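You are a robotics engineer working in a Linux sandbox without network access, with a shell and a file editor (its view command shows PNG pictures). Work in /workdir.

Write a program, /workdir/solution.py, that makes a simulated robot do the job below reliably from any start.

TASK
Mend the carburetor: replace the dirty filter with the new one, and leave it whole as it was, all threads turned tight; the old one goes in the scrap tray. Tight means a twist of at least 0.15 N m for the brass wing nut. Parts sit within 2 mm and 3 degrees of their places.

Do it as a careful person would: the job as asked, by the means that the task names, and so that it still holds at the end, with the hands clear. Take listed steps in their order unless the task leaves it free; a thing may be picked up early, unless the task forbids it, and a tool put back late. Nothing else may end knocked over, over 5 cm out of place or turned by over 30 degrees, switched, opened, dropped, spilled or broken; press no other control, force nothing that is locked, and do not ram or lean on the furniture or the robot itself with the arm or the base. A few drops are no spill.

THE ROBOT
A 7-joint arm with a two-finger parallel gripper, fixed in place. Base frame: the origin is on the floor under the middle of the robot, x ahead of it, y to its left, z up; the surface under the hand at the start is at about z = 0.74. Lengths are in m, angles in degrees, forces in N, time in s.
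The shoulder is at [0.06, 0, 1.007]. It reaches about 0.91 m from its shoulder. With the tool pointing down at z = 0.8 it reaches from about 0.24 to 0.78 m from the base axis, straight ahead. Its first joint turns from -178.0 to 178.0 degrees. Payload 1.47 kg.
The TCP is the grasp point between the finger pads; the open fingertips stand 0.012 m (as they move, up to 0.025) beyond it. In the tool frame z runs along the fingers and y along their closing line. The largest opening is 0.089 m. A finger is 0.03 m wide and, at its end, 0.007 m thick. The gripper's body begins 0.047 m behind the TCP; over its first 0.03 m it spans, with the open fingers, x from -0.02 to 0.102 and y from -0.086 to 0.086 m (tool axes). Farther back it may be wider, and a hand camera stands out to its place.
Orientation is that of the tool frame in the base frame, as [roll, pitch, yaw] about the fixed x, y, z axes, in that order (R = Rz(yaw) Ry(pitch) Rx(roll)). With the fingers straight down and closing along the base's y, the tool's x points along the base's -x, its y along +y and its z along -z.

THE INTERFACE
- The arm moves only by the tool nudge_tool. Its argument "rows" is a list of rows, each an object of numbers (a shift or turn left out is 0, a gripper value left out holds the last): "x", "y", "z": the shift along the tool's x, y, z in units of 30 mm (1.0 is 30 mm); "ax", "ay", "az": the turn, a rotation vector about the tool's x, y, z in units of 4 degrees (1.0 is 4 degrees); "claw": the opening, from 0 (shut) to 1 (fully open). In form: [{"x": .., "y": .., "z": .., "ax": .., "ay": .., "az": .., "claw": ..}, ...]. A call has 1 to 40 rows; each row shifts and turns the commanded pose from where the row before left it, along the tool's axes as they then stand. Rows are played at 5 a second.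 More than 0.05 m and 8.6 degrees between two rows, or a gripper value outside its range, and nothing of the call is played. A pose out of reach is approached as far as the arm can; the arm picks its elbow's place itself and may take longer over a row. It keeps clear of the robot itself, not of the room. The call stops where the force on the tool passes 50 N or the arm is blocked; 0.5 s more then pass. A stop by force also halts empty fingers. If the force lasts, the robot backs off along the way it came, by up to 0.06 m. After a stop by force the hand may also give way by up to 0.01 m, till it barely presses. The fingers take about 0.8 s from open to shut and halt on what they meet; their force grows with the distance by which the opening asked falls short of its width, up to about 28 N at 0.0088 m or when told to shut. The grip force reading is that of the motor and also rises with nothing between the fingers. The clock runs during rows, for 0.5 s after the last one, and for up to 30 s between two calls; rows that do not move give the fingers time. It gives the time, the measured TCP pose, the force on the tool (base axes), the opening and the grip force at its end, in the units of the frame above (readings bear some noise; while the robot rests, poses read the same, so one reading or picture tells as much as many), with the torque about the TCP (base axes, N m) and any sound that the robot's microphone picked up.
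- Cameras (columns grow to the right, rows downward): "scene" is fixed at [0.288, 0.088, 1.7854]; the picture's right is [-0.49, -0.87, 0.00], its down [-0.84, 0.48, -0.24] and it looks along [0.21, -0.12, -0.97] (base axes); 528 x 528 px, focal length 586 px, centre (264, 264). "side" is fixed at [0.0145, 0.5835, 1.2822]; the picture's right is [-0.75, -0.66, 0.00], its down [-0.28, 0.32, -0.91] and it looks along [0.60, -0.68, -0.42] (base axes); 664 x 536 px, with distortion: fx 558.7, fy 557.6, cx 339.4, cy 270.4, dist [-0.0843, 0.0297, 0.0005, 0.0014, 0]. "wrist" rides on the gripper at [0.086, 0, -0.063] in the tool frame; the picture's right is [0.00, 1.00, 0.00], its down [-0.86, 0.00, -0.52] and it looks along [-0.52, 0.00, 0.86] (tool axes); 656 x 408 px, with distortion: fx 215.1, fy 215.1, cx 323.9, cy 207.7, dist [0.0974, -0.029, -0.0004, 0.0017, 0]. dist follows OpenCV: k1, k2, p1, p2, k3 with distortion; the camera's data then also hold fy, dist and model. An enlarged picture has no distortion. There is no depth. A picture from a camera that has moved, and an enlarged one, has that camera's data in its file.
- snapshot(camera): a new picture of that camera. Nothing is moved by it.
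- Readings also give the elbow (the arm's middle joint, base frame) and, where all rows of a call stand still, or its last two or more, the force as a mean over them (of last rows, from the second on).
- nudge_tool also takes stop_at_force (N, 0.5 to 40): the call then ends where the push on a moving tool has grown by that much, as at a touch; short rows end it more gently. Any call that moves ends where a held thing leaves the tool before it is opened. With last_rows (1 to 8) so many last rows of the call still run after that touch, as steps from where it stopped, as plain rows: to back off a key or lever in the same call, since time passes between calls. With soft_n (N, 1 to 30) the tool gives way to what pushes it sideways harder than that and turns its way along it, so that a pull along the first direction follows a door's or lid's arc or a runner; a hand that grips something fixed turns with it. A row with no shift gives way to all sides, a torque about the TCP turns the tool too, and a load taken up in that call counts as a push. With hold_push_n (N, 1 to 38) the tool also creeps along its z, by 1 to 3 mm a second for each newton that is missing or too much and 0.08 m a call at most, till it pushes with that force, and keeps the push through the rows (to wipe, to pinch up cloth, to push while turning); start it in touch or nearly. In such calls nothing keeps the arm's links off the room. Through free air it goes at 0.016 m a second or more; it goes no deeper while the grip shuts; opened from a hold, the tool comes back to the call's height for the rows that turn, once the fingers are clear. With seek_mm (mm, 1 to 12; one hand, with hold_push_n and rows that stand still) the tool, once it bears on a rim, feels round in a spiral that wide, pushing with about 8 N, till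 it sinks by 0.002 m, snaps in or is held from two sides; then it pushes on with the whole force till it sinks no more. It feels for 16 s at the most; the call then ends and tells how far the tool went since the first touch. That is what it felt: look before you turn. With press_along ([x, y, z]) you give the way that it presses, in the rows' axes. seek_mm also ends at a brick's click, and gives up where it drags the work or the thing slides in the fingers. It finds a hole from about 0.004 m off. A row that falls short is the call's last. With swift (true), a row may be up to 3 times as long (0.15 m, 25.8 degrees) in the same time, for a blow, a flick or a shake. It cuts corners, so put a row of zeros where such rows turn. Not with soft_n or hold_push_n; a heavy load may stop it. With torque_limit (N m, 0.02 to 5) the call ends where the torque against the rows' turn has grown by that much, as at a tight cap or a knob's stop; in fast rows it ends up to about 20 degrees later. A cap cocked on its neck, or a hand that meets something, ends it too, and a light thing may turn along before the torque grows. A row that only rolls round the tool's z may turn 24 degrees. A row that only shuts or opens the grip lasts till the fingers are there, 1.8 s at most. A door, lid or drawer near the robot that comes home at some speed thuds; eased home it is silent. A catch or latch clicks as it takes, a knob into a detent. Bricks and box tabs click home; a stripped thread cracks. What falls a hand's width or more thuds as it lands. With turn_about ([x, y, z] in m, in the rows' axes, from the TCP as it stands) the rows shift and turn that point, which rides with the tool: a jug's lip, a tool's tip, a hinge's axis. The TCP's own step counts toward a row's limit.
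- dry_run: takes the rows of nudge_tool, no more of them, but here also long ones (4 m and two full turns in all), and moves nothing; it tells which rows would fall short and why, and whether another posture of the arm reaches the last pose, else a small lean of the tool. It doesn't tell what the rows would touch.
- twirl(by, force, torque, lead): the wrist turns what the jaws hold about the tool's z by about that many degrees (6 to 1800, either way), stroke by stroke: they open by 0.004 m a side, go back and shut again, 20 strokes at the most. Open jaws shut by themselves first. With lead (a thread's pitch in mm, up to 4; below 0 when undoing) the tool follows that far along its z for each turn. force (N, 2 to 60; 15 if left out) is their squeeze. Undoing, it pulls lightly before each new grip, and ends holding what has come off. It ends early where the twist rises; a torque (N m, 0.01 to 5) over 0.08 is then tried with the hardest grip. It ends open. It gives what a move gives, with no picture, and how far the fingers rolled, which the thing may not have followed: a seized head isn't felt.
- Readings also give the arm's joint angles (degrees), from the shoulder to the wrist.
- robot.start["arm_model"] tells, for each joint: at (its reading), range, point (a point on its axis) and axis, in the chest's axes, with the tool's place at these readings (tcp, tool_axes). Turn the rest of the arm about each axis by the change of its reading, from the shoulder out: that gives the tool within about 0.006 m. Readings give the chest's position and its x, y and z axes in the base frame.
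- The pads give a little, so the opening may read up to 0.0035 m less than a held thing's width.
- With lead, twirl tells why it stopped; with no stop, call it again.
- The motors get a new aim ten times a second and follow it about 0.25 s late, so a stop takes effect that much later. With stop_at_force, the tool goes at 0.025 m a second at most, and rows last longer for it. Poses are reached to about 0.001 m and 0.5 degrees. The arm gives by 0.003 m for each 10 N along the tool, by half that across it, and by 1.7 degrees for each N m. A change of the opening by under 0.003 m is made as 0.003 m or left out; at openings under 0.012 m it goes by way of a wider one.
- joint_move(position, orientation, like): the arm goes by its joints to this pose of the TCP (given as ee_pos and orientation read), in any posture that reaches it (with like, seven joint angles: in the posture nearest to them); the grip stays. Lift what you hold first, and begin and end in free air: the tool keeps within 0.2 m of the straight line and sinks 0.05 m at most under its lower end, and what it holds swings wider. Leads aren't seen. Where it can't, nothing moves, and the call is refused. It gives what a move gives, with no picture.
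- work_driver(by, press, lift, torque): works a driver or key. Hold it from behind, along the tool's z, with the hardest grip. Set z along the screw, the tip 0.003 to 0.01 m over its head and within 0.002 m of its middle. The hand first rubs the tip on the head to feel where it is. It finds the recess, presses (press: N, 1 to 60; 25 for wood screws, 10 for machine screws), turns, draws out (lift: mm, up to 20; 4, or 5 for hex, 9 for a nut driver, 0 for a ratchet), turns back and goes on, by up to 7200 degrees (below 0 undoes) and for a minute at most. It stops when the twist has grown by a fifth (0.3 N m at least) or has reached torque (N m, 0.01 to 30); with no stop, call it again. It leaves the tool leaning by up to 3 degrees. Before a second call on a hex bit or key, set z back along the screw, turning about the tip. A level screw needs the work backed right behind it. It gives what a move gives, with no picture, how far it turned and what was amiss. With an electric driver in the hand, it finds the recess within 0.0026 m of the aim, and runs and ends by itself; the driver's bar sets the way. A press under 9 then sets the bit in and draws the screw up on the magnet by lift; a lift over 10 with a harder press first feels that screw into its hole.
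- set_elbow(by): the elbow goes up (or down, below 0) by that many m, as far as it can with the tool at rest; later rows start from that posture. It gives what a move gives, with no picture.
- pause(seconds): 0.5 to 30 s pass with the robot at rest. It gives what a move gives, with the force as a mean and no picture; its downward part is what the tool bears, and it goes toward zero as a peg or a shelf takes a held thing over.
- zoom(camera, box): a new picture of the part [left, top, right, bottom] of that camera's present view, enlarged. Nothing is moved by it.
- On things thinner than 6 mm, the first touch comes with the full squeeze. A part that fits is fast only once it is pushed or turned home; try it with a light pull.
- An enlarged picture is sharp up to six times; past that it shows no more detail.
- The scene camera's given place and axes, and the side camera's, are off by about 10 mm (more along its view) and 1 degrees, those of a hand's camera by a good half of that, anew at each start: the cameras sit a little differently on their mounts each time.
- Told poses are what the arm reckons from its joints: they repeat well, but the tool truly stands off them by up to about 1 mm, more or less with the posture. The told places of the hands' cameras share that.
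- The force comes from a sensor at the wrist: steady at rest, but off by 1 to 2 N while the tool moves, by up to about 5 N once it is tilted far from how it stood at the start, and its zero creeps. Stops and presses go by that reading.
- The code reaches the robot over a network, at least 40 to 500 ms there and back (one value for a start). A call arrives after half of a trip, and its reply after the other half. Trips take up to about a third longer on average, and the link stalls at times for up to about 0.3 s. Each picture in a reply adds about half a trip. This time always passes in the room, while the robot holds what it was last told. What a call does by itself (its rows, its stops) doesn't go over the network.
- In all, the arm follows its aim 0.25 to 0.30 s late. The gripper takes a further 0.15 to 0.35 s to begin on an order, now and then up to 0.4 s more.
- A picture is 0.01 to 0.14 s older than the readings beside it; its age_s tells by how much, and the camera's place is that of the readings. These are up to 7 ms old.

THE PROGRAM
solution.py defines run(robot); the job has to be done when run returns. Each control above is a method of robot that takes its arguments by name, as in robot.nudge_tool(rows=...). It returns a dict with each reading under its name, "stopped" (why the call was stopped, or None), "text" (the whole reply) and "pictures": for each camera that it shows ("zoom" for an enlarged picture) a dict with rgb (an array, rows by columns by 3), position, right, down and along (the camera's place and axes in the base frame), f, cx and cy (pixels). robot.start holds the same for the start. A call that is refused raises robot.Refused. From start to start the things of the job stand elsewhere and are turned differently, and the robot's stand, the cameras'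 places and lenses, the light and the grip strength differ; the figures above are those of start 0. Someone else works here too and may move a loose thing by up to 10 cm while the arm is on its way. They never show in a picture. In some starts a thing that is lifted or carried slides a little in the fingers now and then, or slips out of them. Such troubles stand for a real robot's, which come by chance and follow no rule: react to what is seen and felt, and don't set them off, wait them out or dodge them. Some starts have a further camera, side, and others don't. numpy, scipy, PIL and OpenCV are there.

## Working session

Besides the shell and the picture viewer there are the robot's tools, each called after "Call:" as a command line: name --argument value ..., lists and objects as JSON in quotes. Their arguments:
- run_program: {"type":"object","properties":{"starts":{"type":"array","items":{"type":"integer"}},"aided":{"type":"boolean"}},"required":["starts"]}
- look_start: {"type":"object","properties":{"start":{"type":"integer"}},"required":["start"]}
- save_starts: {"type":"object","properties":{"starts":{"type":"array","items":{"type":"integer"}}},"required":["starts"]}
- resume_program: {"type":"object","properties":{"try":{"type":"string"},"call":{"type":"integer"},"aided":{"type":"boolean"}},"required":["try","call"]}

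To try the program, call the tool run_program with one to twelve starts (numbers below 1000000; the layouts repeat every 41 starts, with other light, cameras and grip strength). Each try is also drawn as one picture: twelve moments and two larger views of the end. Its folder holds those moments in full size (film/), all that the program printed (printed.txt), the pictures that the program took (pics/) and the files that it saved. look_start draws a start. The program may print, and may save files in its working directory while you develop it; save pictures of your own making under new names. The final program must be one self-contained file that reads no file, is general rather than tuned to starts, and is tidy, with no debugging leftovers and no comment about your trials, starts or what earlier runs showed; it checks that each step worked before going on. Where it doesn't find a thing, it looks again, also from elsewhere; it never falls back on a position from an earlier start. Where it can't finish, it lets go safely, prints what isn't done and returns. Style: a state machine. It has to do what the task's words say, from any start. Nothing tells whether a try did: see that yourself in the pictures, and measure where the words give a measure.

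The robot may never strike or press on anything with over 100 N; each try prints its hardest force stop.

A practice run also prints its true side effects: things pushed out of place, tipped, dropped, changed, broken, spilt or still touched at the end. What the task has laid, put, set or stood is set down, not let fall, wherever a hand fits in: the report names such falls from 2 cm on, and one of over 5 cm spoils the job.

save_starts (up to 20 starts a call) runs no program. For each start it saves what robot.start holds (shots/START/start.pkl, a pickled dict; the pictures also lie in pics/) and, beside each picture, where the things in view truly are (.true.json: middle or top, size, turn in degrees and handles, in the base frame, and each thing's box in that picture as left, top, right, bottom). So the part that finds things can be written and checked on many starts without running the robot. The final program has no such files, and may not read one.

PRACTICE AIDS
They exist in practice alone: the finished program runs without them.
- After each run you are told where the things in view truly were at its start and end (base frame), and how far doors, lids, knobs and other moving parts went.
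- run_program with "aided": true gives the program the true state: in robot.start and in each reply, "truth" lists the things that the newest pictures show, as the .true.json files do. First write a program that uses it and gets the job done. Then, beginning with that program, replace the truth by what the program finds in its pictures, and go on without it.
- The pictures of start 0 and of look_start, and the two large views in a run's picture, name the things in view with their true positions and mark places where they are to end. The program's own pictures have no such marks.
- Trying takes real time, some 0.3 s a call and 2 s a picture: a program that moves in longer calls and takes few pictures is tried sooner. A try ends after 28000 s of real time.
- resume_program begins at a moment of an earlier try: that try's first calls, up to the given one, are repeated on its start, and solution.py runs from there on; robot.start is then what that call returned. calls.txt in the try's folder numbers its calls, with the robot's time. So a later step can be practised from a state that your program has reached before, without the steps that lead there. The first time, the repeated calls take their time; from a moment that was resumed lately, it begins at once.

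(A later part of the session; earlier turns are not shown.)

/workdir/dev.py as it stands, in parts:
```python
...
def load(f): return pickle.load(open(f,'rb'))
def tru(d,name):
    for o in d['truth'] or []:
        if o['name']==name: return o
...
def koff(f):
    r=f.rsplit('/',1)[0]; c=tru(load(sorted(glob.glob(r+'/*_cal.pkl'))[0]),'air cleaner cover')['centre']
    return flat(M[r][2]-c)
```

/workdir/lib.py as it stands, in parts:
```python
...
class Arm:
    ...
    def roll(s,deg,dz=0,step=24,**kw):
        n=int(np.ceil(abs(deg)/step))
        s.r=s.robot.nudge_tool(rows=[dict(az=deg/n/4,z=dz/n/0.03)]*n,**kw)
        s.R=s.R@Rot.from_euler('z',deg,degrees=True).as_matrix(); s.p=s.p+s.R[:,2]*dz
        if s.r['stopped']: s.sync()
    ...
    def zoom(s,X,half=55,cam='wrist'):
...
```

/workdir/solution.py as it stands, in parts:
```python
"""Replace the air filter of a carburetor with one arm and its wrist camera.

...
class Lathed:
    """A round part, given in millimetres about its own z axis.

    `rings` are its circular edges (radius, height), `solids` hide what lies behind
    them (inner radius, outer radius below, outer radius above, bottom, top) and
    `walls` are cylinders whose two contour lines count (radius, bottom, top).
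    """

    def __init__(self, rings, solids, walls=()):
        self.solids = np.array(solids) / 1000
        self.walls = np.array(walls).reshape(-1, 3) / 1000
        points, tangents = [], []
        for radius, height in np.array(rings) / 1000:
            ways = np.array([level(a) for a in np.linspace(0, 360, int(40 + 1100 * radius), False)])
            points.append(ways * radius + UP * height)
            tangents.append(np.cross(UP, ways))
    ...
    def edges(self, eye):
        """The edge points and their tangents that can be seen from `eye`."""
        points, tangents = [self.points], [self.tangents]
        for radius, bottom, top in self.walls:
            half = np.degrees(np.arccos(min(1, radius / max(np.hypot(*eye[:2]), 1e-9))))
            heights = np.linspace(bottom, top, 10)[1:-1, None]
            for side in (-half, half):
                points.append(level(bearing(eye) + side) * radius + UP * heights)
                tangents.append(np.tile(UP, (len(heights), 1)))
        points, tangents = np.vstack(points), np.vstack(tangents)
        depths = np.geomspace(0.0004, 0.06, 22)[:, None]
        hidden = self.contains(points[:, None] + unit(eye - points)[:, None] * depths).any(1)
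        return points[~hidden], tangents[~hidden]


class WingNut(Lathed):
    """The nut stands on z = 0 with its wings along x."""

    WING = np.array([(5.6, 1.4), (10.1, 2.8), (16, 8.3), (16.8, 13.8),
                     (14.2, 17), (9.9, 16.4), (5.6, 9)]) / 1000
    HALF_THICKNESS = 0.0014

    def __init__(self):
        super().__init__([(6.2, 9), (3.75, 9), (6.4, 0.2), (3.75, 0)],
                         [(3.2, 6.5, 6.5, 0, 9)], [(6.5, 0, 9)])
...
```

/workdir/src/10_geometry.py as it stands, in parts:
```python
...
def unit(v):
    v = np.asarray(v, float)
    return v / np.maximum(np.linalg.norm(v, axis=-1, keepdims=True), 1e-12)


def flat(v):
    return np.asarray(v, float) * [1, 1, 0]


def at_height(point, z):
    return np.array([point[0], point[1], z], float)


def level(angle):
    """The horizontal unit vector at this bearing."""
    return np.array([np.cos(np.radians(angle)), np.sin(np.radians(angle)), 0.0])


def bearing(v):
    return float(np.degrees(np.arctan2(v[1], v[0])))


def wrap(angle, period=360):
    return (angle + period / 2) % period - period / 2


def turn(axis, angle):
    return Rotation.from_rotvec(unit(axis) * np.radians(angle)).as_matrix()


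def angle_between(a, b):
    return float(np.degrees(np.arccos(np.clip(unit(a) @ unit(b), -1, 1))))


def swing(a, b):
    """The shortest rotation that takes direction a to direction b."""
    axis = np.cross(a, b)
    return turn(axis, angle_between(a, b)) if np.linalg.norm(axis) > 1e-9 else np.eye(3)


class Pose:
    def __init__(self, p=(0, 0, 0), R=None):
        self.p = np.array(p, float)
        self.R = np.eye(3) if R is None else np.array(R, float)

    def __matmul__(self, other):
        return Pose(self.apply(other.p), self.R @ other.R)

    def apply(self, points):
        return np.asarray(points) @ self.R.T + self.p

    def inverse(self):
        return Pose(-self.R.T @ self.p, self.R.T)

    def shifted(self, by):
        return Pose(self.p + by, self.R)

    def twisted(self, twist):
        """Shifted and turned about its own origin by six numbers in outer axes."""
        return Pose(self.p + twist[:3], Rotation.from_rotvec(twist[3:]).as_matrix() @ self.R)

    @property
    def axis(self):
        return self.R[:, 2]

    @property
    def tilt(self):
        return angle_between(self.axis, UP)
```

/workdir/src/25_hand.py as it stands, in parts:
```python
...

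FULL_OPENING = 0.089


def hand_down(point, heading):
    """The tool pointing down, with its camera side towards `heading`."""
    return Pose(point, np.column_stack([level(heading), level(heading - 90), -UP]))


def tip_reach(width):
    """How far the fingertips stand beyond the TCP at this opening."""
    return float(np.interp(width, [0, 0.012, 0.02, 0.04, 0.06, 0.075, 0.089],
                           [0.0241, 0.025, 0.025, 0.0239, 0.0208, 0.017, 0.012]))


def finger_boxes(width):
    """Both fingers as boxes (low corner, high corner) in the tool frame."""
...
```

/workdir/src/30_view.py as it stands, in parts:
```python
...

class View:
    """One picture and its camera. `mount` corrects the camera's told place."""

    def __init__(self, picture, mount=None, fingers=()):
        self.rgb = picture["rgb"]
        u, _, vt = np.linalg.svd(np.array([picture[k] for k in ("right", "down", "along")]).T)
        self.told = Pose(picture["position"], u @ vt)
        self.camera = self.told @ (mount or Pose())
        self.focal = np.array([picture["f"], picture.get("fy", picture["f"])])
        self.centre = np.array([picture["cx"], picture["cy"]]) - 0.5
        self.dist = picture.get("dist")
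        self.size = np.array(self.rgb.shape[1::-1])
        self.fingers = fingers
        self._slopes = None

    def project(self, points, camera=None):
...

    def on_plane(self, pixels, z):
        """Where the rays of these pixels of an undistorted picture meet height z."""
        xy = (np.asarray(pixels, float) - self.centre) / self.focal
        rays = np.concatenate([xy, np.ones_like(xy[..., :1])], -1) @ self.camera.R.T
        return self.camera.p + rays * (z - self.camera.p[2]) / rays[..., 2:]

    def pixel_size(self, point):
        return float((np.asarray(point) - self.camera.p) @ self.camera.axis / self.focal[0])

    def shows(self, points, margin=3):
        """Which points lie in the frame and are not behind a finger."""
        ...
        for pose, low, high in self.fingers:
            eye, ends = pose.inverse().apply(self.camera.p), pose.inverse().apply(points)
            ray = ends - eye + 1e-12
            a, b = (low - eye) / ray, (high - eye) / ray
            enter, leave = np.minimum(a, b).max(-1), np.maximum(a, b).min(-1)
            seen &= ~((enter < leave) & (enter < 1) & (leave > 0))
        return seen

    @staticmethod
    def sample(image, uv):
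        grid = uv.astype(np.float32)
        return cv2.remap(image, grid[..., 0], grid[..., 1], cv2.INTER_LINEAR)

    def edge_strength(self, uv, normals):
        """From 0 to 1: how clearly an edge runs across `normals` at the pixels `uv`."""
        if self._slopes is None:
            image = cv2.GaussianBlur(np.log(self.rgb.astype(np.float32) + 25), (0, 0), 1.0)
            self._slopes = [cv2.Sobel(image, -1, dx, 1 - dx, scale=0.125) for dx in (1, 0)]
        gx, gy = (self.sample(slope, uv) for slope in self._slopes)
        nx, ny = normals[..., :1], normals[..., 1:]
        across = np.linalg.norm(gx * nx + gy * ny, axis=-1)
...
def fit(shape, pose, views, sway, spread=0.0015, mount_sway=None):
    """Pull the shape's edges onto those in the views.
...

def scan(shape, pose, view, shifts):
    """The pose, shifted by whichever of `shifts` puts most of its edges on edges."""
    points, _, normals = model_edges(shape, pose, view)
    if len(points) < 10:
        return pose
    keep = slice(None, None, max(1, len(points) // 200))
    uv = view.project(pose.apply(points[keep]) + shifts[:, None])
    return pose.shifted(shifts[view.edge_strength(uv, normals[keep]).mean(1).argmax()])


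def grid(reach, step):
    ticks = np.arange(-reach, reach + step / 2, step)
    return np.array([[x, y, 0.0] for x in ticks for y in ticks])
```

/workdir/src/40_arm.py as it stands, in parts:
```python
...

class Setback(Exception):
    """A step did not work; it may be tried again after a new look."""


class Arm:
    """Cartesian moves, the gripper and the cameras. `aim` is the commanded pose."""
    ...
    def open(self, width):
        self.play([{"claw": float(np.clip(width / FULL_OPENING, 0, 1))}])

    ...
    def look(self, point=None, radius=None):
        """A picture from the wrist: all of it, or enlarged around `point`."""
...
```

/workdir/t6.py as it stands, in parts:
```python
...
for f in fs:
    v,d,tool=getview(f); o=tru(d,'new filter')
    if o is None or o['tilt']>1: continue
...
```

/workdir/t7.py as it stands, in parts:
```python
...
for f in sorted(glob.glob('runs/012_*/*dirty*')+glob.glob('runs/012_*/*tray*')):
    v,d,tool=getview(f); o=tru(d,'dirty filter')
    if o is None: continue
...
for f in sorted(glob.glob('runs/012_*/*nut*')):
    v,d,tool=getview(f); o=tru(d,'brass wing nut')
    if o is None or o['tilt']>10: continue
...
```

View /workdir/view/m.png

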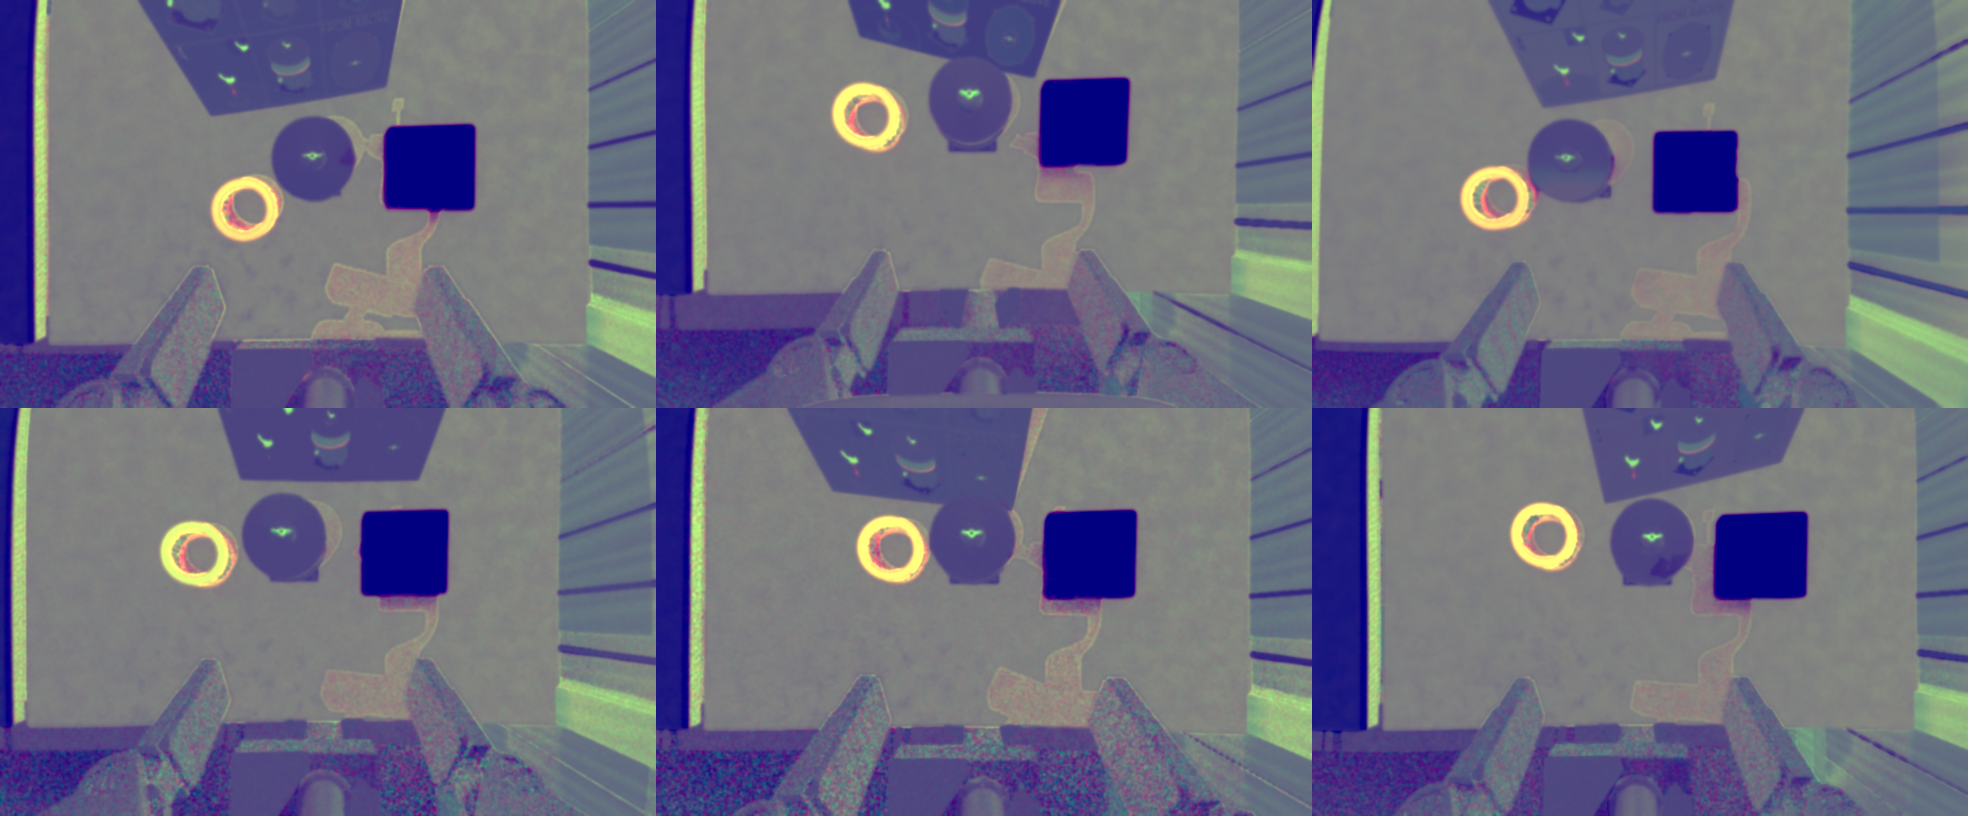

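```bash
cd /workdir && cat > src/00_head.py <<'E'
"""Replace the air filter of a carburetor with one arm and its wrist camera.

A state machine takes the wing nut, the cover and the dirty filter off, puts the
new filter in and builds the air cleaner up again. Parts are located by fitting
their outlines to pictures, on the bench as well as in the hand.
Lengths are in metres, angles in degrees and forces in newtons.
"""
import copy
from collections import Counter, namedtuple

import cv2
import numpy as np
from scipy.optimize import least_squares
from scipy.spatial.transform import Rotation

UP = np.array([0.0, 0.0, 1.0])


class Setback(Exception):
    """A step did not work; it may be tried again after a new look."""
E
cat > src/20_shapes.py <<'E'


# --------------------------------------------------------------------- parts

def circle(radius, height, count):
    return np.array([level(a) * radius + UP * height for a in np.linspace(0, 360, count, False)])


class Lathed:
    """A round part, given in millimetres about its own z axis.

    `rings` are its circular edges (radius, height), `solids` its body (inner radius,
    outer radius below, outer radius above, bottom, top), `face` a circle on its upper
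    side that shows its `colour`, and `walls` are cylinders whose two contour lines
    count as edges (radius, bottom, top).
    """

    def __init__(self, name, colour, face, rings, solids, walls=()):
        self.name, self.colour = name, colour
        self.face = circle(*face, 12) / 1000
        self.solids = np.array(solids) / 1000
        self.walls = np.array(walls).reshape(-1, 3) / 1000
        self.points = np.vstack([circle(r, z, int(40 + 1.1 * r)) for r, z in rings]) / 1000
        self.tangents = unit(np.cross(UP, self.points))
        self.corners = np.vstack([circle(r, z, 18) for r, z in rings]) / 1000

    def contains(self, points):
        r, z = np.hypot(points[..., 0], points[..., 1]), points[..., 2]
        inside = np.zeros(r.shape, bool)
        for inner, below, above, bottom, top in self.solids:
            outer = below + (above - below) * (z - bottom) / (top - bottom)
            inside |= (z > bottom) & (z < top) & (r < outer - 1e-4) & (r > inner + 1e-4 * np.sign(inner))
        return inside

    def distance(self, points):
        """Roughly how far the points are from the body; below zero inside it."""
        r, z = np.hypot(points[..., 0], points[..., 1]), points[..., 2]
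        return np.min([np.max([r - max(below, above), (inner or -1) - r, bottom - z, z - top], 0)
                       for inner, below, above, bottom, top in self.solids], 0)

    def edges(self, eye):
        """The edge points and their tangents that can be seen from `eye`."""
        points, tangents = [self.points], [self.tangents]
        for radius, bottom, top in self.walls:
            half = np.degrees(np.arccos(min(1, radius / max(np.hypot(*eye[:2]), 1e-9))))
            heights = np.linspace(bottom, top, 10)[1:-1, None]
            for side in (-half, half):
                points.append(level(bearing(eye) + side) * radius + UP * heights)
                tangents.append(np.tile(UP, (len(heights), 1)))
        points, tangents = np.vstack(points), np.vstack(tangents)
        depths = np.geomspace(0.0004, 0.06, 22)[:, None]
        hidden = self.contains(points[:, None] + unit(eye - points)[:, None] * depths).any(1)
        return points[~hidden], tangents[~hidden]

    def resting(self, R, point):
        """The pose, turned by R, in which the part's lowest corner is level with `point`."""
        return Pose(point - UP * (self.corners @ R[2]).min(), R)


class WingNut(Lathed):
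    """The nut stands on z = 0 with its wings along x."""

    WING = np.array([(5.6, 1.4), (10.1, 2.8), (16, 8.3), (16.8, 13.8),
                     (14.2, 17), (9.9, 16.4), (5.6, 9)]) / 1000
    HALF_THICKNESS = 0.0014
    MIDDLE = UP * 0.007

    def __init__(self):
        super().__init__("wing nut", "brass", (5, 9), [(6.2, 9), (3.75, 9), (6.4, 0.2), (3.75, 0)],
                         [(3.2, 6.5, 6.5, 0, 9)], [(6.5, 0, 9)])
        points, tangents = [self.points], [self.tangents]
        self.lumps = [np.vstack([circle(0.0065, z, 18) for z in (0, 0.009)])]
        for side in (-1, 1):
            faces = [np.array([(side * x, y, z) for x, z in self.WING])
                     for y in (-self.HALF_THICKNESS, self.HALF_THICKNESS)]
            self.lumps.append(np.vstack(faces))
            lines = [pair for face in faces for pair in zip(face, face[1:])]
            for a, b in lines + list(zip(*faces))[1:-1]:
                along = np.linspace(a, b, int(np.linalg.norm(b - a) / 0.0009) + 2)[1:-1]
                points.append(along)
                tangents.append(np.tile(unit(b - a), (len(along), 1)))
        self.points, self.tangents = np.vstack(points), np.vstack(tangents)
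        self.corners = np.vstack(self.lumps)

    def contains(self, points):
        inside = np.abs(points[..., 1]) < self.HALF_THICKNESS - 1e-4
        x, z = np.abs(points[..., 0]), points[..., 2]
        for a, b in zip(self.WING, np.roll(self.WING, -1, 0)):
            way = unit(b - a)
            inside &= way[0] * (z - a[1]) - way[1] * (x - a[0]) > 1e-4
        return inside | super().contains(points)

    def distance(self, points):
        return np.linalg.norm(points - self.MIDDLE, axis=-1) - 0.02


# The origin of the cover and of the carburetor is the middle of the fitted cover's flat
# top; a filter's is the middle of its upper face.
COVER_RINGS = [(72.65, 0), (74.85, -2.5), (74.85, -7), (24, 0), (21, 2.5), (21, 11.9), (20, 13)]
COVER_SOLIDS = [(0, 75, 75, -7, -2.5), (0, 75, 72.6, -2.5, 0), (0, 24, 21, 0, 2.5),
                (0, 21, 21, 2.5, 12), (0, 21, 20, 12, 13)]
FILTER_RINGS = [(68.8, 0), (70, -1.3), (70, -4), (51.7, 0), (51, -4), (51, -45), (70, -45)]
FILTER_SOLIDS = [(51.7, 70, 68.8, -1.3, 0), (51, 70, 70, -4, -1.3), (52, 68, 68, -41, -4),
                 (51, 70, 70, -45, -41)]

NUT = WingNut()
COVER = Lathed("cover", "grey", (50, 0), COVER_RINGS + [(3.5, 13)], COVER_SOLIDS)
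DIRTY = Lathed("dirty filter", "black", (60, 0), FILTER_RINGS, FILTER_SOLIDS)
NEW = Lathed("new filter", "orange", (60, 0), FILTER_RINGS, FILTER_SOLIDS)
CLEANER = Lathed("air cleaner", "grey", (50, 0), COVER_RINGS + [(6.2, 22), (3.75, 22), (2, 21.1)],
                 COVER_SOLIDS + [(3.2, 6.5, 6.5, 13, 22)])
CARBURETOR = Lathed("carburetor", "grey", (50, -48), [(75, -43)],
                    [(0, 3, 3, -48, 21), (0, 75, 75, -55, -43), (0, 55, 55, -135, -55),
                     (0, 75, 75, -143, -133)])

COVER_ABOVE_BENCH = 0.143
FILTER_SEAT, NUT_SEAT, STUD_TOP = -0.003, 0.013, 0.021
TRAY_HALF, TRAY_RIM, TRAY_FLOOR = 0.095, 0.03, 0.004
PITCH = 0.001
E
python3 - <<'E'
s=open('/workdir/src/30_view.py').read()
s=s.replace('''    """One picture and its camera. `mount` corrects the camera's told place."""

    def __init__(self, picture, mount=None, fingers=()):''','''    """One picture and its camera.

    `mount` corrects the camera's told place, `fingers` are boxes that hide things and
    `tint` is the bench's hue, against which colours are judged.
    """

    def __init__(self, picture, mount=None, fingers=(), tint=0.0):''')
s=s.replace('''        self.fingers = fingers
        self._slopes = None
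''','''        self.fingers, self.tint = fingers, tint
        self._slopes = None

    def reduced(self, factor):
        if factor <= 1:
            return self
        small = copy.copy(self)
        small.size = np.round(self.size / factor).astype(int)
        small.rgb = cv2.resize(self.rgb, tuple(small.size.tolist()), interpolation=cv2.INTER_AREA)
        scale = small.size / self.size
        small.focal, small.centre = self.focal * scale, (self.centre + 0.5) * scale - 0.5
        small._slopes = None
        return small
''')
i=s.index('    def on_plane');j=s.index('    def pixel_size')
s=s[:i]+'''    def ray(self, pixel):
        """The direction in which a pixel of an enlarged picture looks."""
        return unit(self.camera.R @ np.append((pixel - self.centre) / self.focal, 1))

'''+s[j:]
s=s.replace('''    @staticmethod
    def sample(image, uv):
        grid = uv.astype(np.float32)
        return cv2.remap(image, grid[..., 0], grid[..., 1], cv2.INTER_LINEAR)
''','''    def hue(self):
        """Per pixel, how much redder and how much yellower it is than the bench."""
        levels = np.log(cv2.GaussianBlur(self.rgb.astype(np.float32), (0, 0), 1.0) + 8)
        return levels[..., :2] - levels[..., 1:] - self.tint

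    def mask(self, colour):
        red, yellow = np.moveaxis(self.hue(), -1, 0)
        warmth, brightness = red + yellow, self.rgb.mean(-1)
        grey = (warmth > -1.0) & (warmth < -0.16)
        return {"bench": (warmth > -0.16) & (warmth < 0.45) & (np.abs(red - yellow) < 0.25),
                "grey": grey,
                "white": grey & (brightness > 120),
                "black": (warmth > -1.0) & (warmth < 0.3) & (brightness < np.where(grey, 150, 70)),
                "blue": warmth < -0.9,
                "orange": (red > 0.3) & (red > yellow - 0.3),
                "brass": (yellow > 0.15) & (yellow > 1.3 * red + 0.1)}[colour].astype(np.float32)

    @staticmethod
    def sample(image, uv):
        places = uv.astype(np.float32)
        return np.concatenate([cv2.remap(image, part[..., 0], part[..., 1], cv2.INTER_LINEAR)
                               for part in np.array_split(places, len(places) // 30000 + 1)])
''')
i=s.index('def scan(')
s=s[:i]+'''def grid(reach, step):
    ticks = np.arange(-np.ceil(reach / step), np.ceil(reach / step) + 1) * step
    return np.stack([*np.meshgrid(ticks, ticks), np.zeros((len(ticks),) * 2)], -1).reshape(-1, 3)


def search(shape, guesses, view, reach, step, sway, allowed=None, keep=3):
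    """The best fit among the guesses, each shifted level by up to `reach`, and its support."""
    coarse = view.reduced(step / 1.3 / view.pixel_size(guesses[0].p))
    colour = coarse.mask(shape.colour)
    shifts = grid(reach, step)
    leads = []
    for guess in guesses:
        likely = shifts if allowed is None else shifts[allowed(guess.p + shifts)]
        if len(likely) > 1000:
            share = coarse.sample(colour, coarse.project(guess.apply(shape.face) + likely[:, None]))
            likely = likely[share.mean(1) > 0.5]
        points, tangents = shape.edges(guess.inverse().apply(view.camera.p))
        picked = np.flatnonzero(view.shows(guess.apply(points)) | (reach > 0.05))
        if not len(likely) or len(picked) < 20:
            continue
        picked = picked[np.linspace(0, len(picked) - 1, 130).astype(int)]
        points = guess.apply(points[picked]) + likely[:, None]
        uv = coarse.project(points)
        run = unit(coarse.project(points + 1e-4 * tangents[picked] @ guess.R.T) - uv)
        scores = coarse.edge_strength(uv, run[..., ::-1] * [1, -1]).mean(1)
        for _ in range(keep if reach > 0.05 else 1):
            best = scores.argmax()
            leads.append((scores[best], guess.shifted(likely[best])))
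            scores[np.linalg.norm(likely - likely[best], axis=1) < 0.03] = 0
    leads.sort(key=lambda lead: -lead[0])
    fits = [fit(shape, pose, [view], sway, step) for _, pose in leads[:keep]]
    return max(fits, key=lambda found: found[1], default=(None, 0.0))


def brass_spots(view, distance):
    """The patches of brass that could be the nut at this distance: (centre, mask) each."""
    pixel = distance / view.focal[0]
    size = max(1, int(0.0012 / pixel))
    mask = cv2.morphologyEx(view.mask("brass").astype(np.uint8), cv2.MORPH_OPEN, np.ones((size, size)))
    joined = cv2.dilate(mask, np.ones((3 * size, 3 * size)))
    count, labels, stats, _ = cv2.connectedComponentsWithStats(joined)
    spots = []
    for label in range(1, count):
        if stats[label, 2:4].max() * pixel < 0.07 and stats[label, 4] * pixel ** 2 > 4e-5:
            patch = (labels == label) & (mask > 0)
            if patch.sum() * pixel ** 2 > 3e-5:
                spots.append((np.argwhere(patch).mean(0)[::-1], patch))
    return spots


def silhouette(pose, view):
    canvas = np.zeros(view.size[::-1], np.uint8)
    for lump in NUT.lumps:
        outline = np.round(view.project(pose.apply(lump)) * 8).astype(np.int32)
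        cv2.fillConvexPoly(canvas, cv2.convexHull(outline), 1, shift=3)
    return canvas


def nut_poses(view, centre, patch, floor):
    """The ways to lie on height `floor` whose outlines match the patch best, best first."""
    small = view.reduced(0.0007 / view.pixel_size(at_height(view.camera.p, floor)))
    wanted = cv2.resize(patch.astype(np.float32), tuple(small.size.tolist()), interpolation=cv2.INTER_AREA)
    ray = view.ray(centre)
    ups = [UP, -UP] + [turn(level(a), tilt)[:, 2] for tilt in range(30, 151, 20) for a in range(0, 180, 15)]
    scored = []
    for up in ups:
        for yaw in range(0, 360, 15):
            R = turn(UP, yaw) @ swing(up, UP + 1e-6)
            height = NUT.resting(R, UP * floor).apply(NUT.MIDDLE)[2]
            middle = view.camera.p + ray * (height - view.camera.p[2]) / ray[2]
            pose = Pose(middle - R @ NUT.MIDDLE, R)
            drawn = silhouette(pose, small)
            common = float(wanted[drawn > 0].sum())
            scored.append((common / (drawn.sum() + wanted.sum() - common), pose))
    return [pose for _, pose in sorted(scored, key=lambda entry: -entry[0])]
'''
open('/workdir/src/30_view.py','w').write(s)
s=open('/workdir/src/40_arm.py').read()
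s=s.replace('''class Setback(Exception):
    """A step did not work; it may be tried again after a new look."""


''','')
open('/workdir/src/40_arm.py','w').write(s)
E
cat > t9.py <<'E'
from dev import *
for r in sorted(glob.glob('runs/013_*')):
    d=load(r+'/over.pkl')[0]; tool=Pose(d['pos'],d['R']); v=View(d['p'],None,[(tool,*b) for b in finger_boxes(d['w'])])
    v.tint=np.median(v.hue()[100:250,120:540].reshape(-1,2),0)
    t=time.time(); p,s=search(CLEANER,[Pose([0.55,0,z]) for z in (0.883,0.868,0.898)],v,0.5,0.004,[.01]*3+[0]*3); t1=time.time()-t
    c=np.array(tru(d,'air cleaner cover')['centre'])
    q,s2=search(NEW,[Pose([0.55,0,0.785])],v,0.5,0.004,[.01]*3+[0]*3)
    q3,s3=search(DIRTY,[Pose([0.55,0,0.785])],v,0.5,0.004,[.01]*3+[0]*3)
    print(r,(p.p-c)*1000,round(s,2),round(t1,1),(q.p-tru(d,'new filter')['centre'])*1000,round(s2,2),'false dirty',round(s3,2))
E
python3 t9.py
```

```text
runs/013_start0 [-0.71  0.11  6.21] 0.47 1.2 [-2.04 -0.27 29.48] 0.7 false dirty 0.42
runs/013_start10 [-0.84  1.75  4.64] 0.44 1.1 [ 2.4   2.87 28.89] 0.72 false dirty 0.41
runs/013_start11 [ 5.94  1.05 -3.99] 0.43 1.3 [ 6.75  2.08 21.43] 0.69 false dirty 0.26
runs/013_start12 [ 1.94 -0.31  7.38] 0.45 1.0 [ 4.55  1.59 28.18] 0.71 false dirty 0.42
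runs/013_start13 [-1.43  0.56 -4.06] 0.48 1.0 [-1.39  1.67 17.62] 0.69 false dirty 0.38
runs/013_start14 [-6.52 -1.11  5.39] 0.43 1.0 [-3.84 -0.2  26.79] 0.72 false dirty 0.38
runs/013_start15 [2.71 2.24 1.07] 0.43 1.0 [ 2.6   2.84 23.6 ] 0.69 false dirty 0.37
runs/013_start16 [-9.98  2.33 -7.71] 0.42 1.1 [-8.91  5.12 12.25] 0.69 false dirty 0.35
runs/013_start17 [-4.   -6.55 10.57] 0.5 1.0 [-1.96 -6.42 31.9 ] 0.74 false dirty 0.4
runs/013_start18 [ 0.92 -2.87 -3.58] 0.43 1.0 [ 1.01 -1.58 17.27] 0.65 false dirty 0.35
runs/013_start19 [-4.05  2.26 -1.87] 0.45 1.1 [-5.5   4.12 23.18] 0.73 false dirty 0.4
runs/013_start5 [  3.99   3.76 -15.82] 0.32 2.5 [ 2.94  3.66 13.4 ] 0.69 false dirty 0.23
```

```bash
cd /workdir && cat >> src/25_hand.py <<'E'


def box_points(boxes, spacing):
    return np.vstack([np.stack(np.meshgrid(*[np.linspace(a, b, int((b - a) / spacing) + 2)
                                             for a, b in zip(low, high)]), -1).reshape(-1, 3)
                      for low, high in boxes])


@lru_cache(maxsize=None)
def hand_points(width):
    """Points that fill the fingers, and points that fill the body, the camera and the wrist."""
    half = 0.042 + width / 2
    body = box_points([((-0.02, -half, -0.077), (0.02, half, -0.047)),
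                       ((0.02, -0.025, -0.11), (0.102, 0.025, -0.047))], 0.025)
    wrist = [circle(0.045 if z > -0.17 else 0.065, z, 12) for z in np.arange(-0.08, -0.31, -0.04)]
    return box_points(finger_boxes(width), 0.02), np.vstack([body, *wrist])


def backed(tool, distance):
    return tool.shifted(-distance * tool.axis)


def lean_of(tool):
    return 180 - tool.tilt


def plumbed(tool):
    return Pose(tool.p, swing(tool.axis, -UP) @ tool.R)


def azimuth(point):
    return bearing(point - SHOULDER)


def wrist_angle(tool):
    """About where the last joint stands for this pose."""
    return wrap(azimuth(tool.p) - bearing(plumbed(tool).R[:, 0]))


def in_reach(tool):
    away = backed(tool, WRIST_LENGTH).p - SHOULDER
    along = away @ tool.axis
    across = np.linalg.norm(away - along * tool.axis) - WRIST_OFFSET
    return 0.2 < np.hypot(along, across) < ARM_LENGTH


def within_reach(tool):
    """The pose, drawn towards the robot as far as the arm needs."""
    for _ in range(60):
        if in_reach(tool):
            break
        tool = tool.shifted(-0.005 * level(azimuth(tool.p)))
    return tool


Grip = namedtuple("Grip", "tool opening width cost")


def pinch(tip, closing, approach, width):
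    """The tool pose whose fingertips, shut to `width`, stand at `tip`."""
    return Pose(tip - approach * tip_reach(width),
                np.column_stack([np.cross(closing, approach), closing, approach]))


def ring_grips(part, pose):
    """Ways to take the cover by its hub or a filter by its wall."""
    for heading in range(0, 360, 15):
        for lean in (0, -20, 20, -40, 40):
            way, cost = level(heading), abs(lean) / 20
            approach = turn(way, lean) @ -UP
            if part is COVER:
                tip = UP * (0.0025 + 0.011 * abs(np.sin(np.radians(lean))))
                yield Grip(pose @ pinch(tip, way, approach, 0.042), 0.062, 0.042, cost)
            else:
                for closing in (way, -way):
                    tool = pinch(way * 0.0605 - UP * 0.025, closing, approach, 0.0195)
                    yield Grip(pose @ tool, 0.044, 0.0195, cost)


def nut_grips(pose):
    """Ways to take the nut across its hub or, if need be, from wing tip to wing tip."""
    floor = pose.apply(NUT.corners)[:, 2].min()
    for across, height, gap, width, extra in ((1, 0.004, 0.0015, 0.0127, 0), (0, 0.015, 0.0003, 0.032, 1.5)):
        if abs(pose.R[2, across]) > 0.5:
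            continue
        for side in (-1, 1):
            for lean in (0, -15, 15, -30, 30, -45, 45):
                closing = side * unit(flat(pose.R[:, across]))
                approach = turn(closing, lean) @ -UP
                middle = pose.apply(UP * height)
                lowest = floor + gap + 0.011 * abs(np.sin(np.radians(lean)))
                tool = pinch(middle + approach * (lowest - middle[2]) / approach[2], closing, approach, width)
                camera_rises = tool.R[:, 0] @ pose.axis > 0
                beyond = max(0, angle_between(-approach, pose.axis) - (80 if camera_rises else 35))
                yield Grip(tool, width + 0.018, width, extra + abs(lean) / 15 + beyond / 12)
E
python3 - <<'E'
s=open('/workdir/src/25_hand.py').read()
s=s.replace('''FULL_OPENING = 0.089
''','''FULL_OPENING = 0.089
SHOULDER = np.array([0.06, 0, 1.007])
ARM_LENGTH, WRIST_LENGTH, WRIST_OFFSET = 0.642, 0.247, 0.076
''')
open('/workdir/src/25_hand.py','w').write(s)
s=open('/workdir/src/00_head.py').read()
s=s.replace("from collections import Counter, namedtuple\n","from collections import Counter, namedtuple\nfrom functools import lru_cache\n")
open('/workdir/src/00_head.py','w').write(s)
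E
cat >> src/30_view.py <<'E'


def calibrate(views, rough):
    """The camera's mount and the cleaner's pose, from pictures of it taken all round."""
    sightings = []
    for view in views:
        guesses = [rough.shifted(UP * dz) for dz in np.arange(-0.015, 0.016, 0.005)]
        pose, support = search(CLEANER, guesses, view, 0.028, 0.002, [0.01] * 3 + [0] * 3)
        if support > 0.3:
            sightings.append((view, pose.p))
    if len(sightings) < len(views) - 1:
        raise Setback("the air cleaner does not show in the close pictures")
    height = np.median([point[2] for _, point in sightings])

    def misfit(x):
        errors = [x[2:5] / 0.008, x[5:] / 0.015]
        for view, point in sightings:
            wanted = (view.told @ Pose().twisted(x[2:])).inverse().apply(at_height(x, height))
            seen = view.camera.inverse().apply(point)
            errors += [(wanted[:2] * seen[2] / wanted[2] - seen[:2]) / 0.0002, (wanted - seen)[2:] / 0.001]
        return np.concatenate(errors)

    x = least_squares(misfit, np.append(rough.p[:2], np.zeros(6)), loss="soft_l1").x
    for view in views:
        view.camera = view.told @ Pose().twisted(x[2:])
    pose = Pose(at_height(x, height))
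    for spread in (0.0012, 0.0006):
        pose, support = fit(CLEANER, pose, views, [0.003, 0.003, 0, 0, 0, 0], spread, [0.003] * 3 + [0.01] * 3)
    if support < SURE:
        raise Setback("the pictures of the air cleaner do not agree")
    return views[0].told.inverse() @ views[0].camera, pose
E
sed -i 's/^class View:/SURE = 0.38  # share of a part'"'"'s edges that a picture has to show\n\n\nclass View:/' src/30_view.py
cat > src/35_bench.py <<'E'


# --------------------------------------------------------------------- bench

class Bench:
    """What stands where. `seat` is the fitted cover's pose, `parts` the last known poses."""

    CELL, SPAN = 0.004, 0.7

    def __init__(self, seat):
        self.seat = seat
        self.height = seat.p[2] - COVER_ABOVE_BENCH
        self.parts = {COVER: seat, DIRTY: seat.shifted(UP * FILTER_SEAT), NUT: seat.shifted(UP * NUT_SEAT)}
        self.tray = None
        cells = grid(self.SPAN, self.CELL) + at_height(seat.p, self.height)
        self.cells = cells.reshape(int(np.sqrt(len(cells))), -1, 3)
        self.room = np.zeros(self.cells.shape[:2], np.float32)
        self.card = np.ones(self.cells.shape[:2], np.float32)

    def plan(self, view, colour, above=0.0):
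        """Where the colour shows, as a map of the plane that lies `above` the bench."""
        points = self.cells + UP * above
        return view.sample(view.mask(colour), view.project(points)) * view.shows(points)

    def lookup(self, chart, points):
        index = np.round((points - self.cells[0, 0])[..., :2] / self.CELL).astype(int)
        index = np.clip(index, 0, len(chart) - 1)
        return chart[index[..., 1], index[..., 0]]

    def chart(self, view):
        """Map the bare bench, and the instruction card that leans back behind the job."""
        def depth(mask):
            return cv2.distanceTransform(mask.astype(np.uint8), cv2.DIST_L2, 5) * self.CELL

        bare = (self.plan(view, "bench") > 0.5).astype(np.uint8)
        self.room = depth(cv2.morphologyEx(bare, cv2.MORPH_CLOSE, np.ones((3, 3))))
        rays = self.cells - view.camera.p
        at_cover = view.camera.p + rays * (self.seat.p[2] - view.camera.p[2]) / rays[..., 2:]
        white = ((self.plan(view, "white") > 0.5) & (self.off_axis(at_cover) > 0.085)
                 & (self.off_axis(self.cells) < 0.55)).astype(np.uint8)
        white = cv2.morphologyEx(white, cv2.MORPH_OPEN, np.ones((3, 3)))
        card = np.zeros_like(white)
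        for outline in cv2.findContours(white, cv2.RETR_EXTERNAL, cv2.CHAIN_APPROX_SIMPLE)[0]:
            if cv2.contourArea(outline) * self.CELL ** 2 > 0.012:
                cv2.fillConvexPoly(card, cv2.convexHull(outline), 1)
        self.card = np.minimum(depth(1 - card), 1) - depth(card)

    def find_tray(self, view):
        """Fit a square to the tray's blue; true if there is one. What is hidden counts as neither."""
        blue, bare = self.plan(view, "blue", TRAY_RIM), self.plan(view, "bench", TRAY_RIM)
        around = grid(1.7 * TRAY_HALF, self.CELL)
        best, tray = 0.15, None
        for yaw in range(0, 90, 2):
            outward = np.abs(around @ turn(UP, yaw)).max(1).reshape(int(np.sqrt(len(around))), -1) - TRAY_HALF
            inside = np.clip(0.5 - outward / self.CELL, 0, 1)
            border = (outward < 0.025) - inside
            score = (cv2.filter2D(blue - bare, -1, inside) - cv2.filter2D(blue, -1, 2 * border)) / inside.sum()
            if self.tray:
                score -= 0.1 * np.linalg.norm(self.cells - self.tray.p, axis=-1)
                score -= 0.0003 * abs(wrap(yaw - bearing(self.tray.R[:, 0]), 90))
            if score.max() > best:
                best, tray = score.max(), Pose(self.cells.reshape(-1, 3)[score.argmax()], turn(UP, yaw))
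        self.tray = tray or self.tray
        return tray is not None

    def off_axis(self, points):
        return np.linalg.norm(flat(points - self.seat.p), axis=-1)

    def outside_tray(self, points):
        """How far the points lie outside the tray's rim, seen from above."""
        if self.tray is None:
            return np.ones(np.shape(points)[:-1])
        return np.abs(self.tray.inverse().apply(points)[..., :2]).max(-1) - TRAY_HALF

    def floor(self, points):
        return self.height + TRAY_FLOOR * (self.outside_tray(points) < 0)

    def distance(self, points, skip=None):
        """Roughly how far each point is from the things on the bench, leaving one part out."""
        rise = points[..., 2] - self.height
        gaps = [CARBURETOR.distance(points - self.seat.p),
                np.maximum(np.abs(self.outside_tray(points) + 0.003) - 0.003, rise - TRAY_RIM),
                np.maximum(self.lookup(self.card, points) + 0.3 * rise, rise - CARD_HEIGHT)]
        gaps += [part.distance(pose.inverse().apply(points))
                 for part, pose in self.parts.items() if part is not skip]
        return np.min(gaps, 0)

    def clearance(self, tool, width, skip=None):
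        """The least gap round the hand; its fingers may come close to the floor and to `skip`."""
        fingers, body = (tool.apply(points) for points in hand_points(round(width, 3)))
        return min(self.distance(fingers, skip).min() + 0.005, self.distance(body).min(),
                   body[:, 2].min() - self.height)

    def hit(self, eye, ray, skip):
        """Where a ray first meets a thing or the floor."""
        points = eye + ray * np.arange(0.03, 1.2, 0.001)[:, None]
        met = (self.distance(points, skip) < 0) | (points[:, 2] < self.floor(points))
        return points[met.argmax() if met.any() else -1]

    def spots(self, part):
        """Free places to put a part, best first: roomy, and not far from the carburetor."""
        cells = self.cells[::5, ::5].reshape(-1, 3)
        room = np.minimum(self.lookup(self.room, cells), self.outside_tray(cells))
        for other, pose in self.parts.items():
            if other is not part:
                room = np.minimum(room, np.linalg.norm(flat(cells - pose.p), axis=1) - 0.075)
        room -= np.abs(part.corners[:, 0]).max()
        span = np.linalg.norm(flat(cells - SHOULDER), axis=1)
        usable = (room > 0.01) & (self.off_axis(cells) > 0.175) & (span > 0.28) & (span < 0.62)
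        merit = np.minimum(room, 0.09 if part is NUT else 0.04) - 0.4 * self.off_axis(cells)
        return cells[usable][np.argsort(-merit[usable])]

    def rule_out(self, spot):
        self.room = np.minimum(self.room, np.linalg.norm(flat(self.cells - spot), axis=-1) - 0.05)

    def stands_free(self, part):
        """Whether the part stands upright on the bare bench."""
        corners = self.parts[part].apply(part.corners)
        return (self.parts[part].tilt < (10 if part is NUT else 4) and corners[:, 2].min() < self.height + 0.006
                and self.outside_tray(corners).min() > -0.004)

    def lies_in_tray(self, part):
        corners = self.parts[part].apply(part.corners)
        return (self.parts[part].tilt < 4 and corners[:, 2].min() < self.height + TRAY_FLOOR + 0.006
                and self.outside_tray(corners).max() < 0.004)

    def sits(self, part, height, play, sideways=0.0022, tilt=2):
        """Whether the part is on the carburetor's axis, within `play` of `height` above the seat."""
        pose = self.parts[part]
        return (self.off_axis(pose.p) < sideways and pose.tilt < tilt
                and abs(pose.p[2] - self.seat.p[2] - height) < play)
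E
sed -i 's/^PITCH = 0.001/CARD_HEIGHT = 0.28\nPITCH = 0.001/' src/20_shapes.py
cat > src/40_arm.py <<'E'


# ----------------------------------------------------------------------- arm

def row_between(before, after):
    step = before.inverse() @ after
    numbers = [*step.p / 0.03, *Rotation.from_matrix(step.R).as_rotvec(degrees=True) / 4]
    return {key: float(n) for key, n in zip(("x", "y", "z", "ax", "ay", "az"), numbers) if abs(n) > 1e-6}


def line(start, target, step, turn_step=8):
    """Poses on the straight way to `target`, rolling the way that the last joint allows."""
    relative = start.R.T @ target.R
    lean = Rotation.from_matrix(swing(UP, relative[:, 2])).as_rotvec()
    roll = bearing((Rotation.from_rotvec(-lean).as_matrix() @ relative)[:, 0])
    if abs(roll) > 10:
        wrist = wrist_angle(start) + wrap(azimuth(target.p) - azimuth(start.p))
        roll = wrap(wrist + roll) - wrist
    count = np.ceil(max(np.linalg.norm(target.p - start.p) / step, 1e-9,
                        np.hypot(np.degrees(np.linalg.norm(lean)), roll) / turn_step))
    return [Pose(start.p + t * (target.p - start.p),
                 start.R @ Rotation.from_rotvec(t * lean).as_matrix() @ turn(UP, t * roll))
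            for t in np.arange(1, count + 1) / count]


class Arm:
    """Cartesian moves, the gripper and the wrist camera. `aim` is the commanded pose."""

    def __init__(self, robot):
        self.robot = robot
        self.rest()
        self.aim = self.pose
        self.mount, self.tint = Pose(), 0.0
        self.lens = View(robot.snapshot(camera="wrist")["pictures"]["wrist"])
        self.eye = self.pose.inverse() @ self.lens.told

    def note(self, reading):
        turned = Rotation.from_euler("xyz", reading["orientation"], degrees=True)
        self.pose = Pose(reading["ee_pos"], turned.as_matrix())
        self.width = reading["width"]
        self.force = np.array(reading["contact_force"])
        self.torque = np.array(reading["wrist_torque"])

    def rest(self, seconds=0.5):
        self.note(self.robot.pause(seconds=seconds))

    def unwind(self):
        """Go to a plain posture, high up, with the last joint in the middle of its range."""
        self.note(self.robot.joint_move(position=[0.45, 0, 1.15], orientation=[180, 0, 0],
                                        like=[0, 0, 0, 90, 0, 90, 0]))
        self.aim = self.pose

    def play(self, rows, **options):
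        """Play rows; true if a touch or a twist that was asked for ended them."""
        reading = self.robot.nudge_tool(rows=rows, **options)
        self.note(reading)
        stopped = reading["stopped"]
        if stopped and "asked" not in stopped:
            self.aim = self.pose
            raise Setback(stopped)
        return bool(stopped)

    def follow(self, poses, **options):
        """Go through the poses; true if the stop that `options` ask for came first."""
        for first in range(0, len(poses), 40):
            way = [self.aim] + poses[first:first + 40]
            if self.play([row_between(*pair) or {"x": 0.0} for pair in zip(way, way[1:])], **options):
                self.aim = self.pose
                if "stop_at_force" in options:
                    along = unit(way[-1].p - way[0].p)
                    self.aim = Pose(way[0].p + along * (along @ (self.pose.p - way[0].p)), way[0].R)
                return True
            self.aim = way[-1]
            if not self.pose.near(self.aim, 0.006, 4):
                self.aim = self.pose
                raise Setback("the arm fell short of its aim")
        return False

    def move(self, target, step=0.03):
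        if not self.aim.near(target, 1e-5, 0.01):
            self.follow(line(self.aim, target, step))

    def feel(self, shift, force, step=0.002):
        """Shift the tool slowly; true if it met that force on the way."""
        return self.follow(line(self.aim, self.aim.shifted(shift), step), stop_at_force=force)

    def screw(self, axis, angle, step, pitch=0.0, **options):
        """Turn the tool anticlockwise about the upright line through `axis`, rising with `pitch`."""
        pivot, poses = Pose(flat(axis)), []
        for part in np.linspace(0, angle, int(np.ceil(abs(angle) / step)) + 1)[1:]:
            poses.append(pivot @ Pose(UP * pitch * part / 360, turn(UP, part)) @ pivot.inverse() @ self.aim)
        return self.follow(poses, **options)

    def roll(self, angle):
        """Turn the tool briskly about its own axis, anticlockwise as seen from above."""
        count = int(np.ceil(abs(angle) / 24))
        self.aim = self.aim @ Pose(R=turn(UP, -angle))
        self.play([{"az": -angle / count / 4}] * count)

    def can_follow(self, targets):
        way = [self.aim]
        for target in targets:
            way += line(way[-1], target, 0.15, 25)
        rows = [row_between(*pair) or {"x": 0.0} for pair in zip(way, way[1:])]
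        return len(rows) <= 40 and "would fall short" not in self.robot.dry_run(rows=rows)

    def settle(self):
        """In free air, take out what the arm stands off its aim."""
        target = self.aim
        for _ in range(3):
            if self.pose.near(target, 0.0005, 0.25):
                break
            twist = Rotation.from_matrix(self.pose.R @ target.R.T).as_rotvec()
            self.aim = target.twisted(0.6 * np.concatenate([self.pose.p - target.p, twist]))
            self.move(target)

    def open(self, width):
        self.play([{"claw": float(np.clip(width / FULL_OPENING, 0, 1))}])

    def vantage(self, point, height, heading):
        """The tool pose from which the camera looks straight down on `point`."""
        R = hand_down(point, heading).R
        R = swing(R @ self.eye.axis, -UP) @ R
        return within_reach(Pose(point + UP * height - R @ self.eye.p, R))

    def look(self, point=None, radius=None):
        """A picture from the wrist: all of it, or enlarged to `radius` round `point`."""
        if point is None:
            picture = self.robot.snapshot(camera="wrist")["pictures"]["wrist"]
        else:
            lens = self.lens
            local = (self.pose @ self.eye @ self.mount).inverse().apply(point)
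            half = np.clip(lens.focal[1] * radius / local[2] / lens.size[1], 0.085, 0.5) * lens.size
            middle = np.clip(local[:2] / local[2] * lens.focal + lens.centre, half, lens.size - half)
            box = [int(round(v)) for v in (*(middle - half), *(middle + half))]
            picture = self.robot.zoom(camera="wrist", box=box)["pictures"]["zoom"]
        return View(picture, self.mount, [(self.pose, *box) for box in finger_boxes(self.width)], self.tint)
E
python3 - <<'E'
s=open('/workdir/src/10_geometry.py').read()
s=s.replace('''    @property
    def axis(self):''','''    def near(self, other, distance, angle):
        return (np.linalg.norm(self.p - other.p) < distance
                and np.degrees(Rotation.from_matrix(self.R.T @ other.R).magnitude()) < angle)

    @property
    def axis(self):''')
open('/workdir/src/10_geometry.py','w').write(s)
E
cat > src/45_handler.py <<'E'


# ------------------------------------------------------------------ handling

class Handler:
    """Finds, picks and puts parts. `grip` is the held part's pose in the tool frame."""

    HOVER = 0.06

    def __init__(self, arm, bench):
        self.arm, self.bench = arm, bench
        self.held = self.grip = None

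    # Moving about

    def raised(self, tool):
        """The pose, lifted until the hand and what it holds can pass over the carburetor."""
        points = list(hand_points(round(self.arm.width, 3)))
        if self.held:
            points.append(self.grip.apply(self.held.corners))
        lowest = tool.apply(np.vstack(points))[:, 2].min()
        return within_reach(tool.shifted(UP * max(0, self.bench.seat.p[2] + 0.047 - lowest)))

    def route(self, target):
        start = self.arm.aim
        if start.near(at_level(target, start), 0.02, 12):
            return [target]
        way = [self.raised(start)]
        way += [self.raised(plumbed(end)) for end in (start, target) if lean_of(end) > 35]
        return way + [self.raised(target), target]

    def travel(self, target):
        for pose in self.route(target):
            sinking = pose.p[2] < self.arm.aim.p[2] - 0.005 and pose is target
            self.arm.move(pose, 0.02 if sinking else 0.03)

    def best(self, options, hover, skip=None):
        """Of the grips, the cheapest one that the hand can get to with room to spare."""
        ranked = []
        for option in options:
            tool, above = option.tool, hover(option.tool)
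            wrist = wrist_angle(tool)
            if in_reach(tool) and in_reach(above) and abs(wrist) < 155 and lean_of(tool) < 76:
                effort = (abs(wrist) + abs(wrist - wrist_angle(self.arm.aim))) / 500
                ranked.append((option.cost + effort + lean_of(tool) / 60, option, above))
        ranked.sort(key=lambda entry: entry[0])
        chosen, least = None, np.inf
        for cost, option, above in ranked:
            if cost > least:
                break
            way = [option.tool, above] + line(above, self.raised(above), 0.04)
            gap = min(self.bench.clearance(pose, option.opening, skip) for pose in way)
            cost += 50 * max(0, 0.025 - gap)
            if gap > 0.006 and cost < least and (lean_of(above) < 35 or self.arm.can_follow(self.route(above))):
                chosen, least = option, cost
        if chosen is None:
            raise Setback("there is no room for the hand")
        return chosen

    # Finding

    def close_up(self, part, point):
        """Bring the camera near the point, with a clear line of sight."""
        for height in np.arange(0.08 if part is NUT else 0.12, 0.3, 0.04):
            for side in (0, -60, 60, -120, 120):
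                tool = within_reach(hand_down(point + UP * height, azimuth(point) + side))
                sight = np.linspace(point + UP * 0.01, tool.apply(self.arm.eye.p), 30)
                way = [tool] + line(tool, self.raised(tool), 0.04)
                if (self.bench.distance(sight, part).min() > 0.003
                        and min(self.bench.clearance(pose, self.arm.width) for pose in way) > 0.015):
                    return self.travel(tool)
        return self.travel(self.arm.vantage(point, 0.4, azimuth(point)))

    def sight(self, part, guess):
        """The part's pose, if a picture from here shows it about where it is guessed."""
        if part is NUT:
            middle = guess.apply(NUT.MIDDLE)
            view = self.arm.look(middle, 0.032)
            spots = brass_spots(view, np.linalg.norm(middle - view.camera.p))
            if not spots:
                return None
            centre, patch = max(spots, key=lambda spot: spot[1].sum())
            floor = self.bench.hit(view.camera.p, view.ray(centre), NUT)[2]
            guesses = nut_poses(view, centre, patch, floor)[:12]
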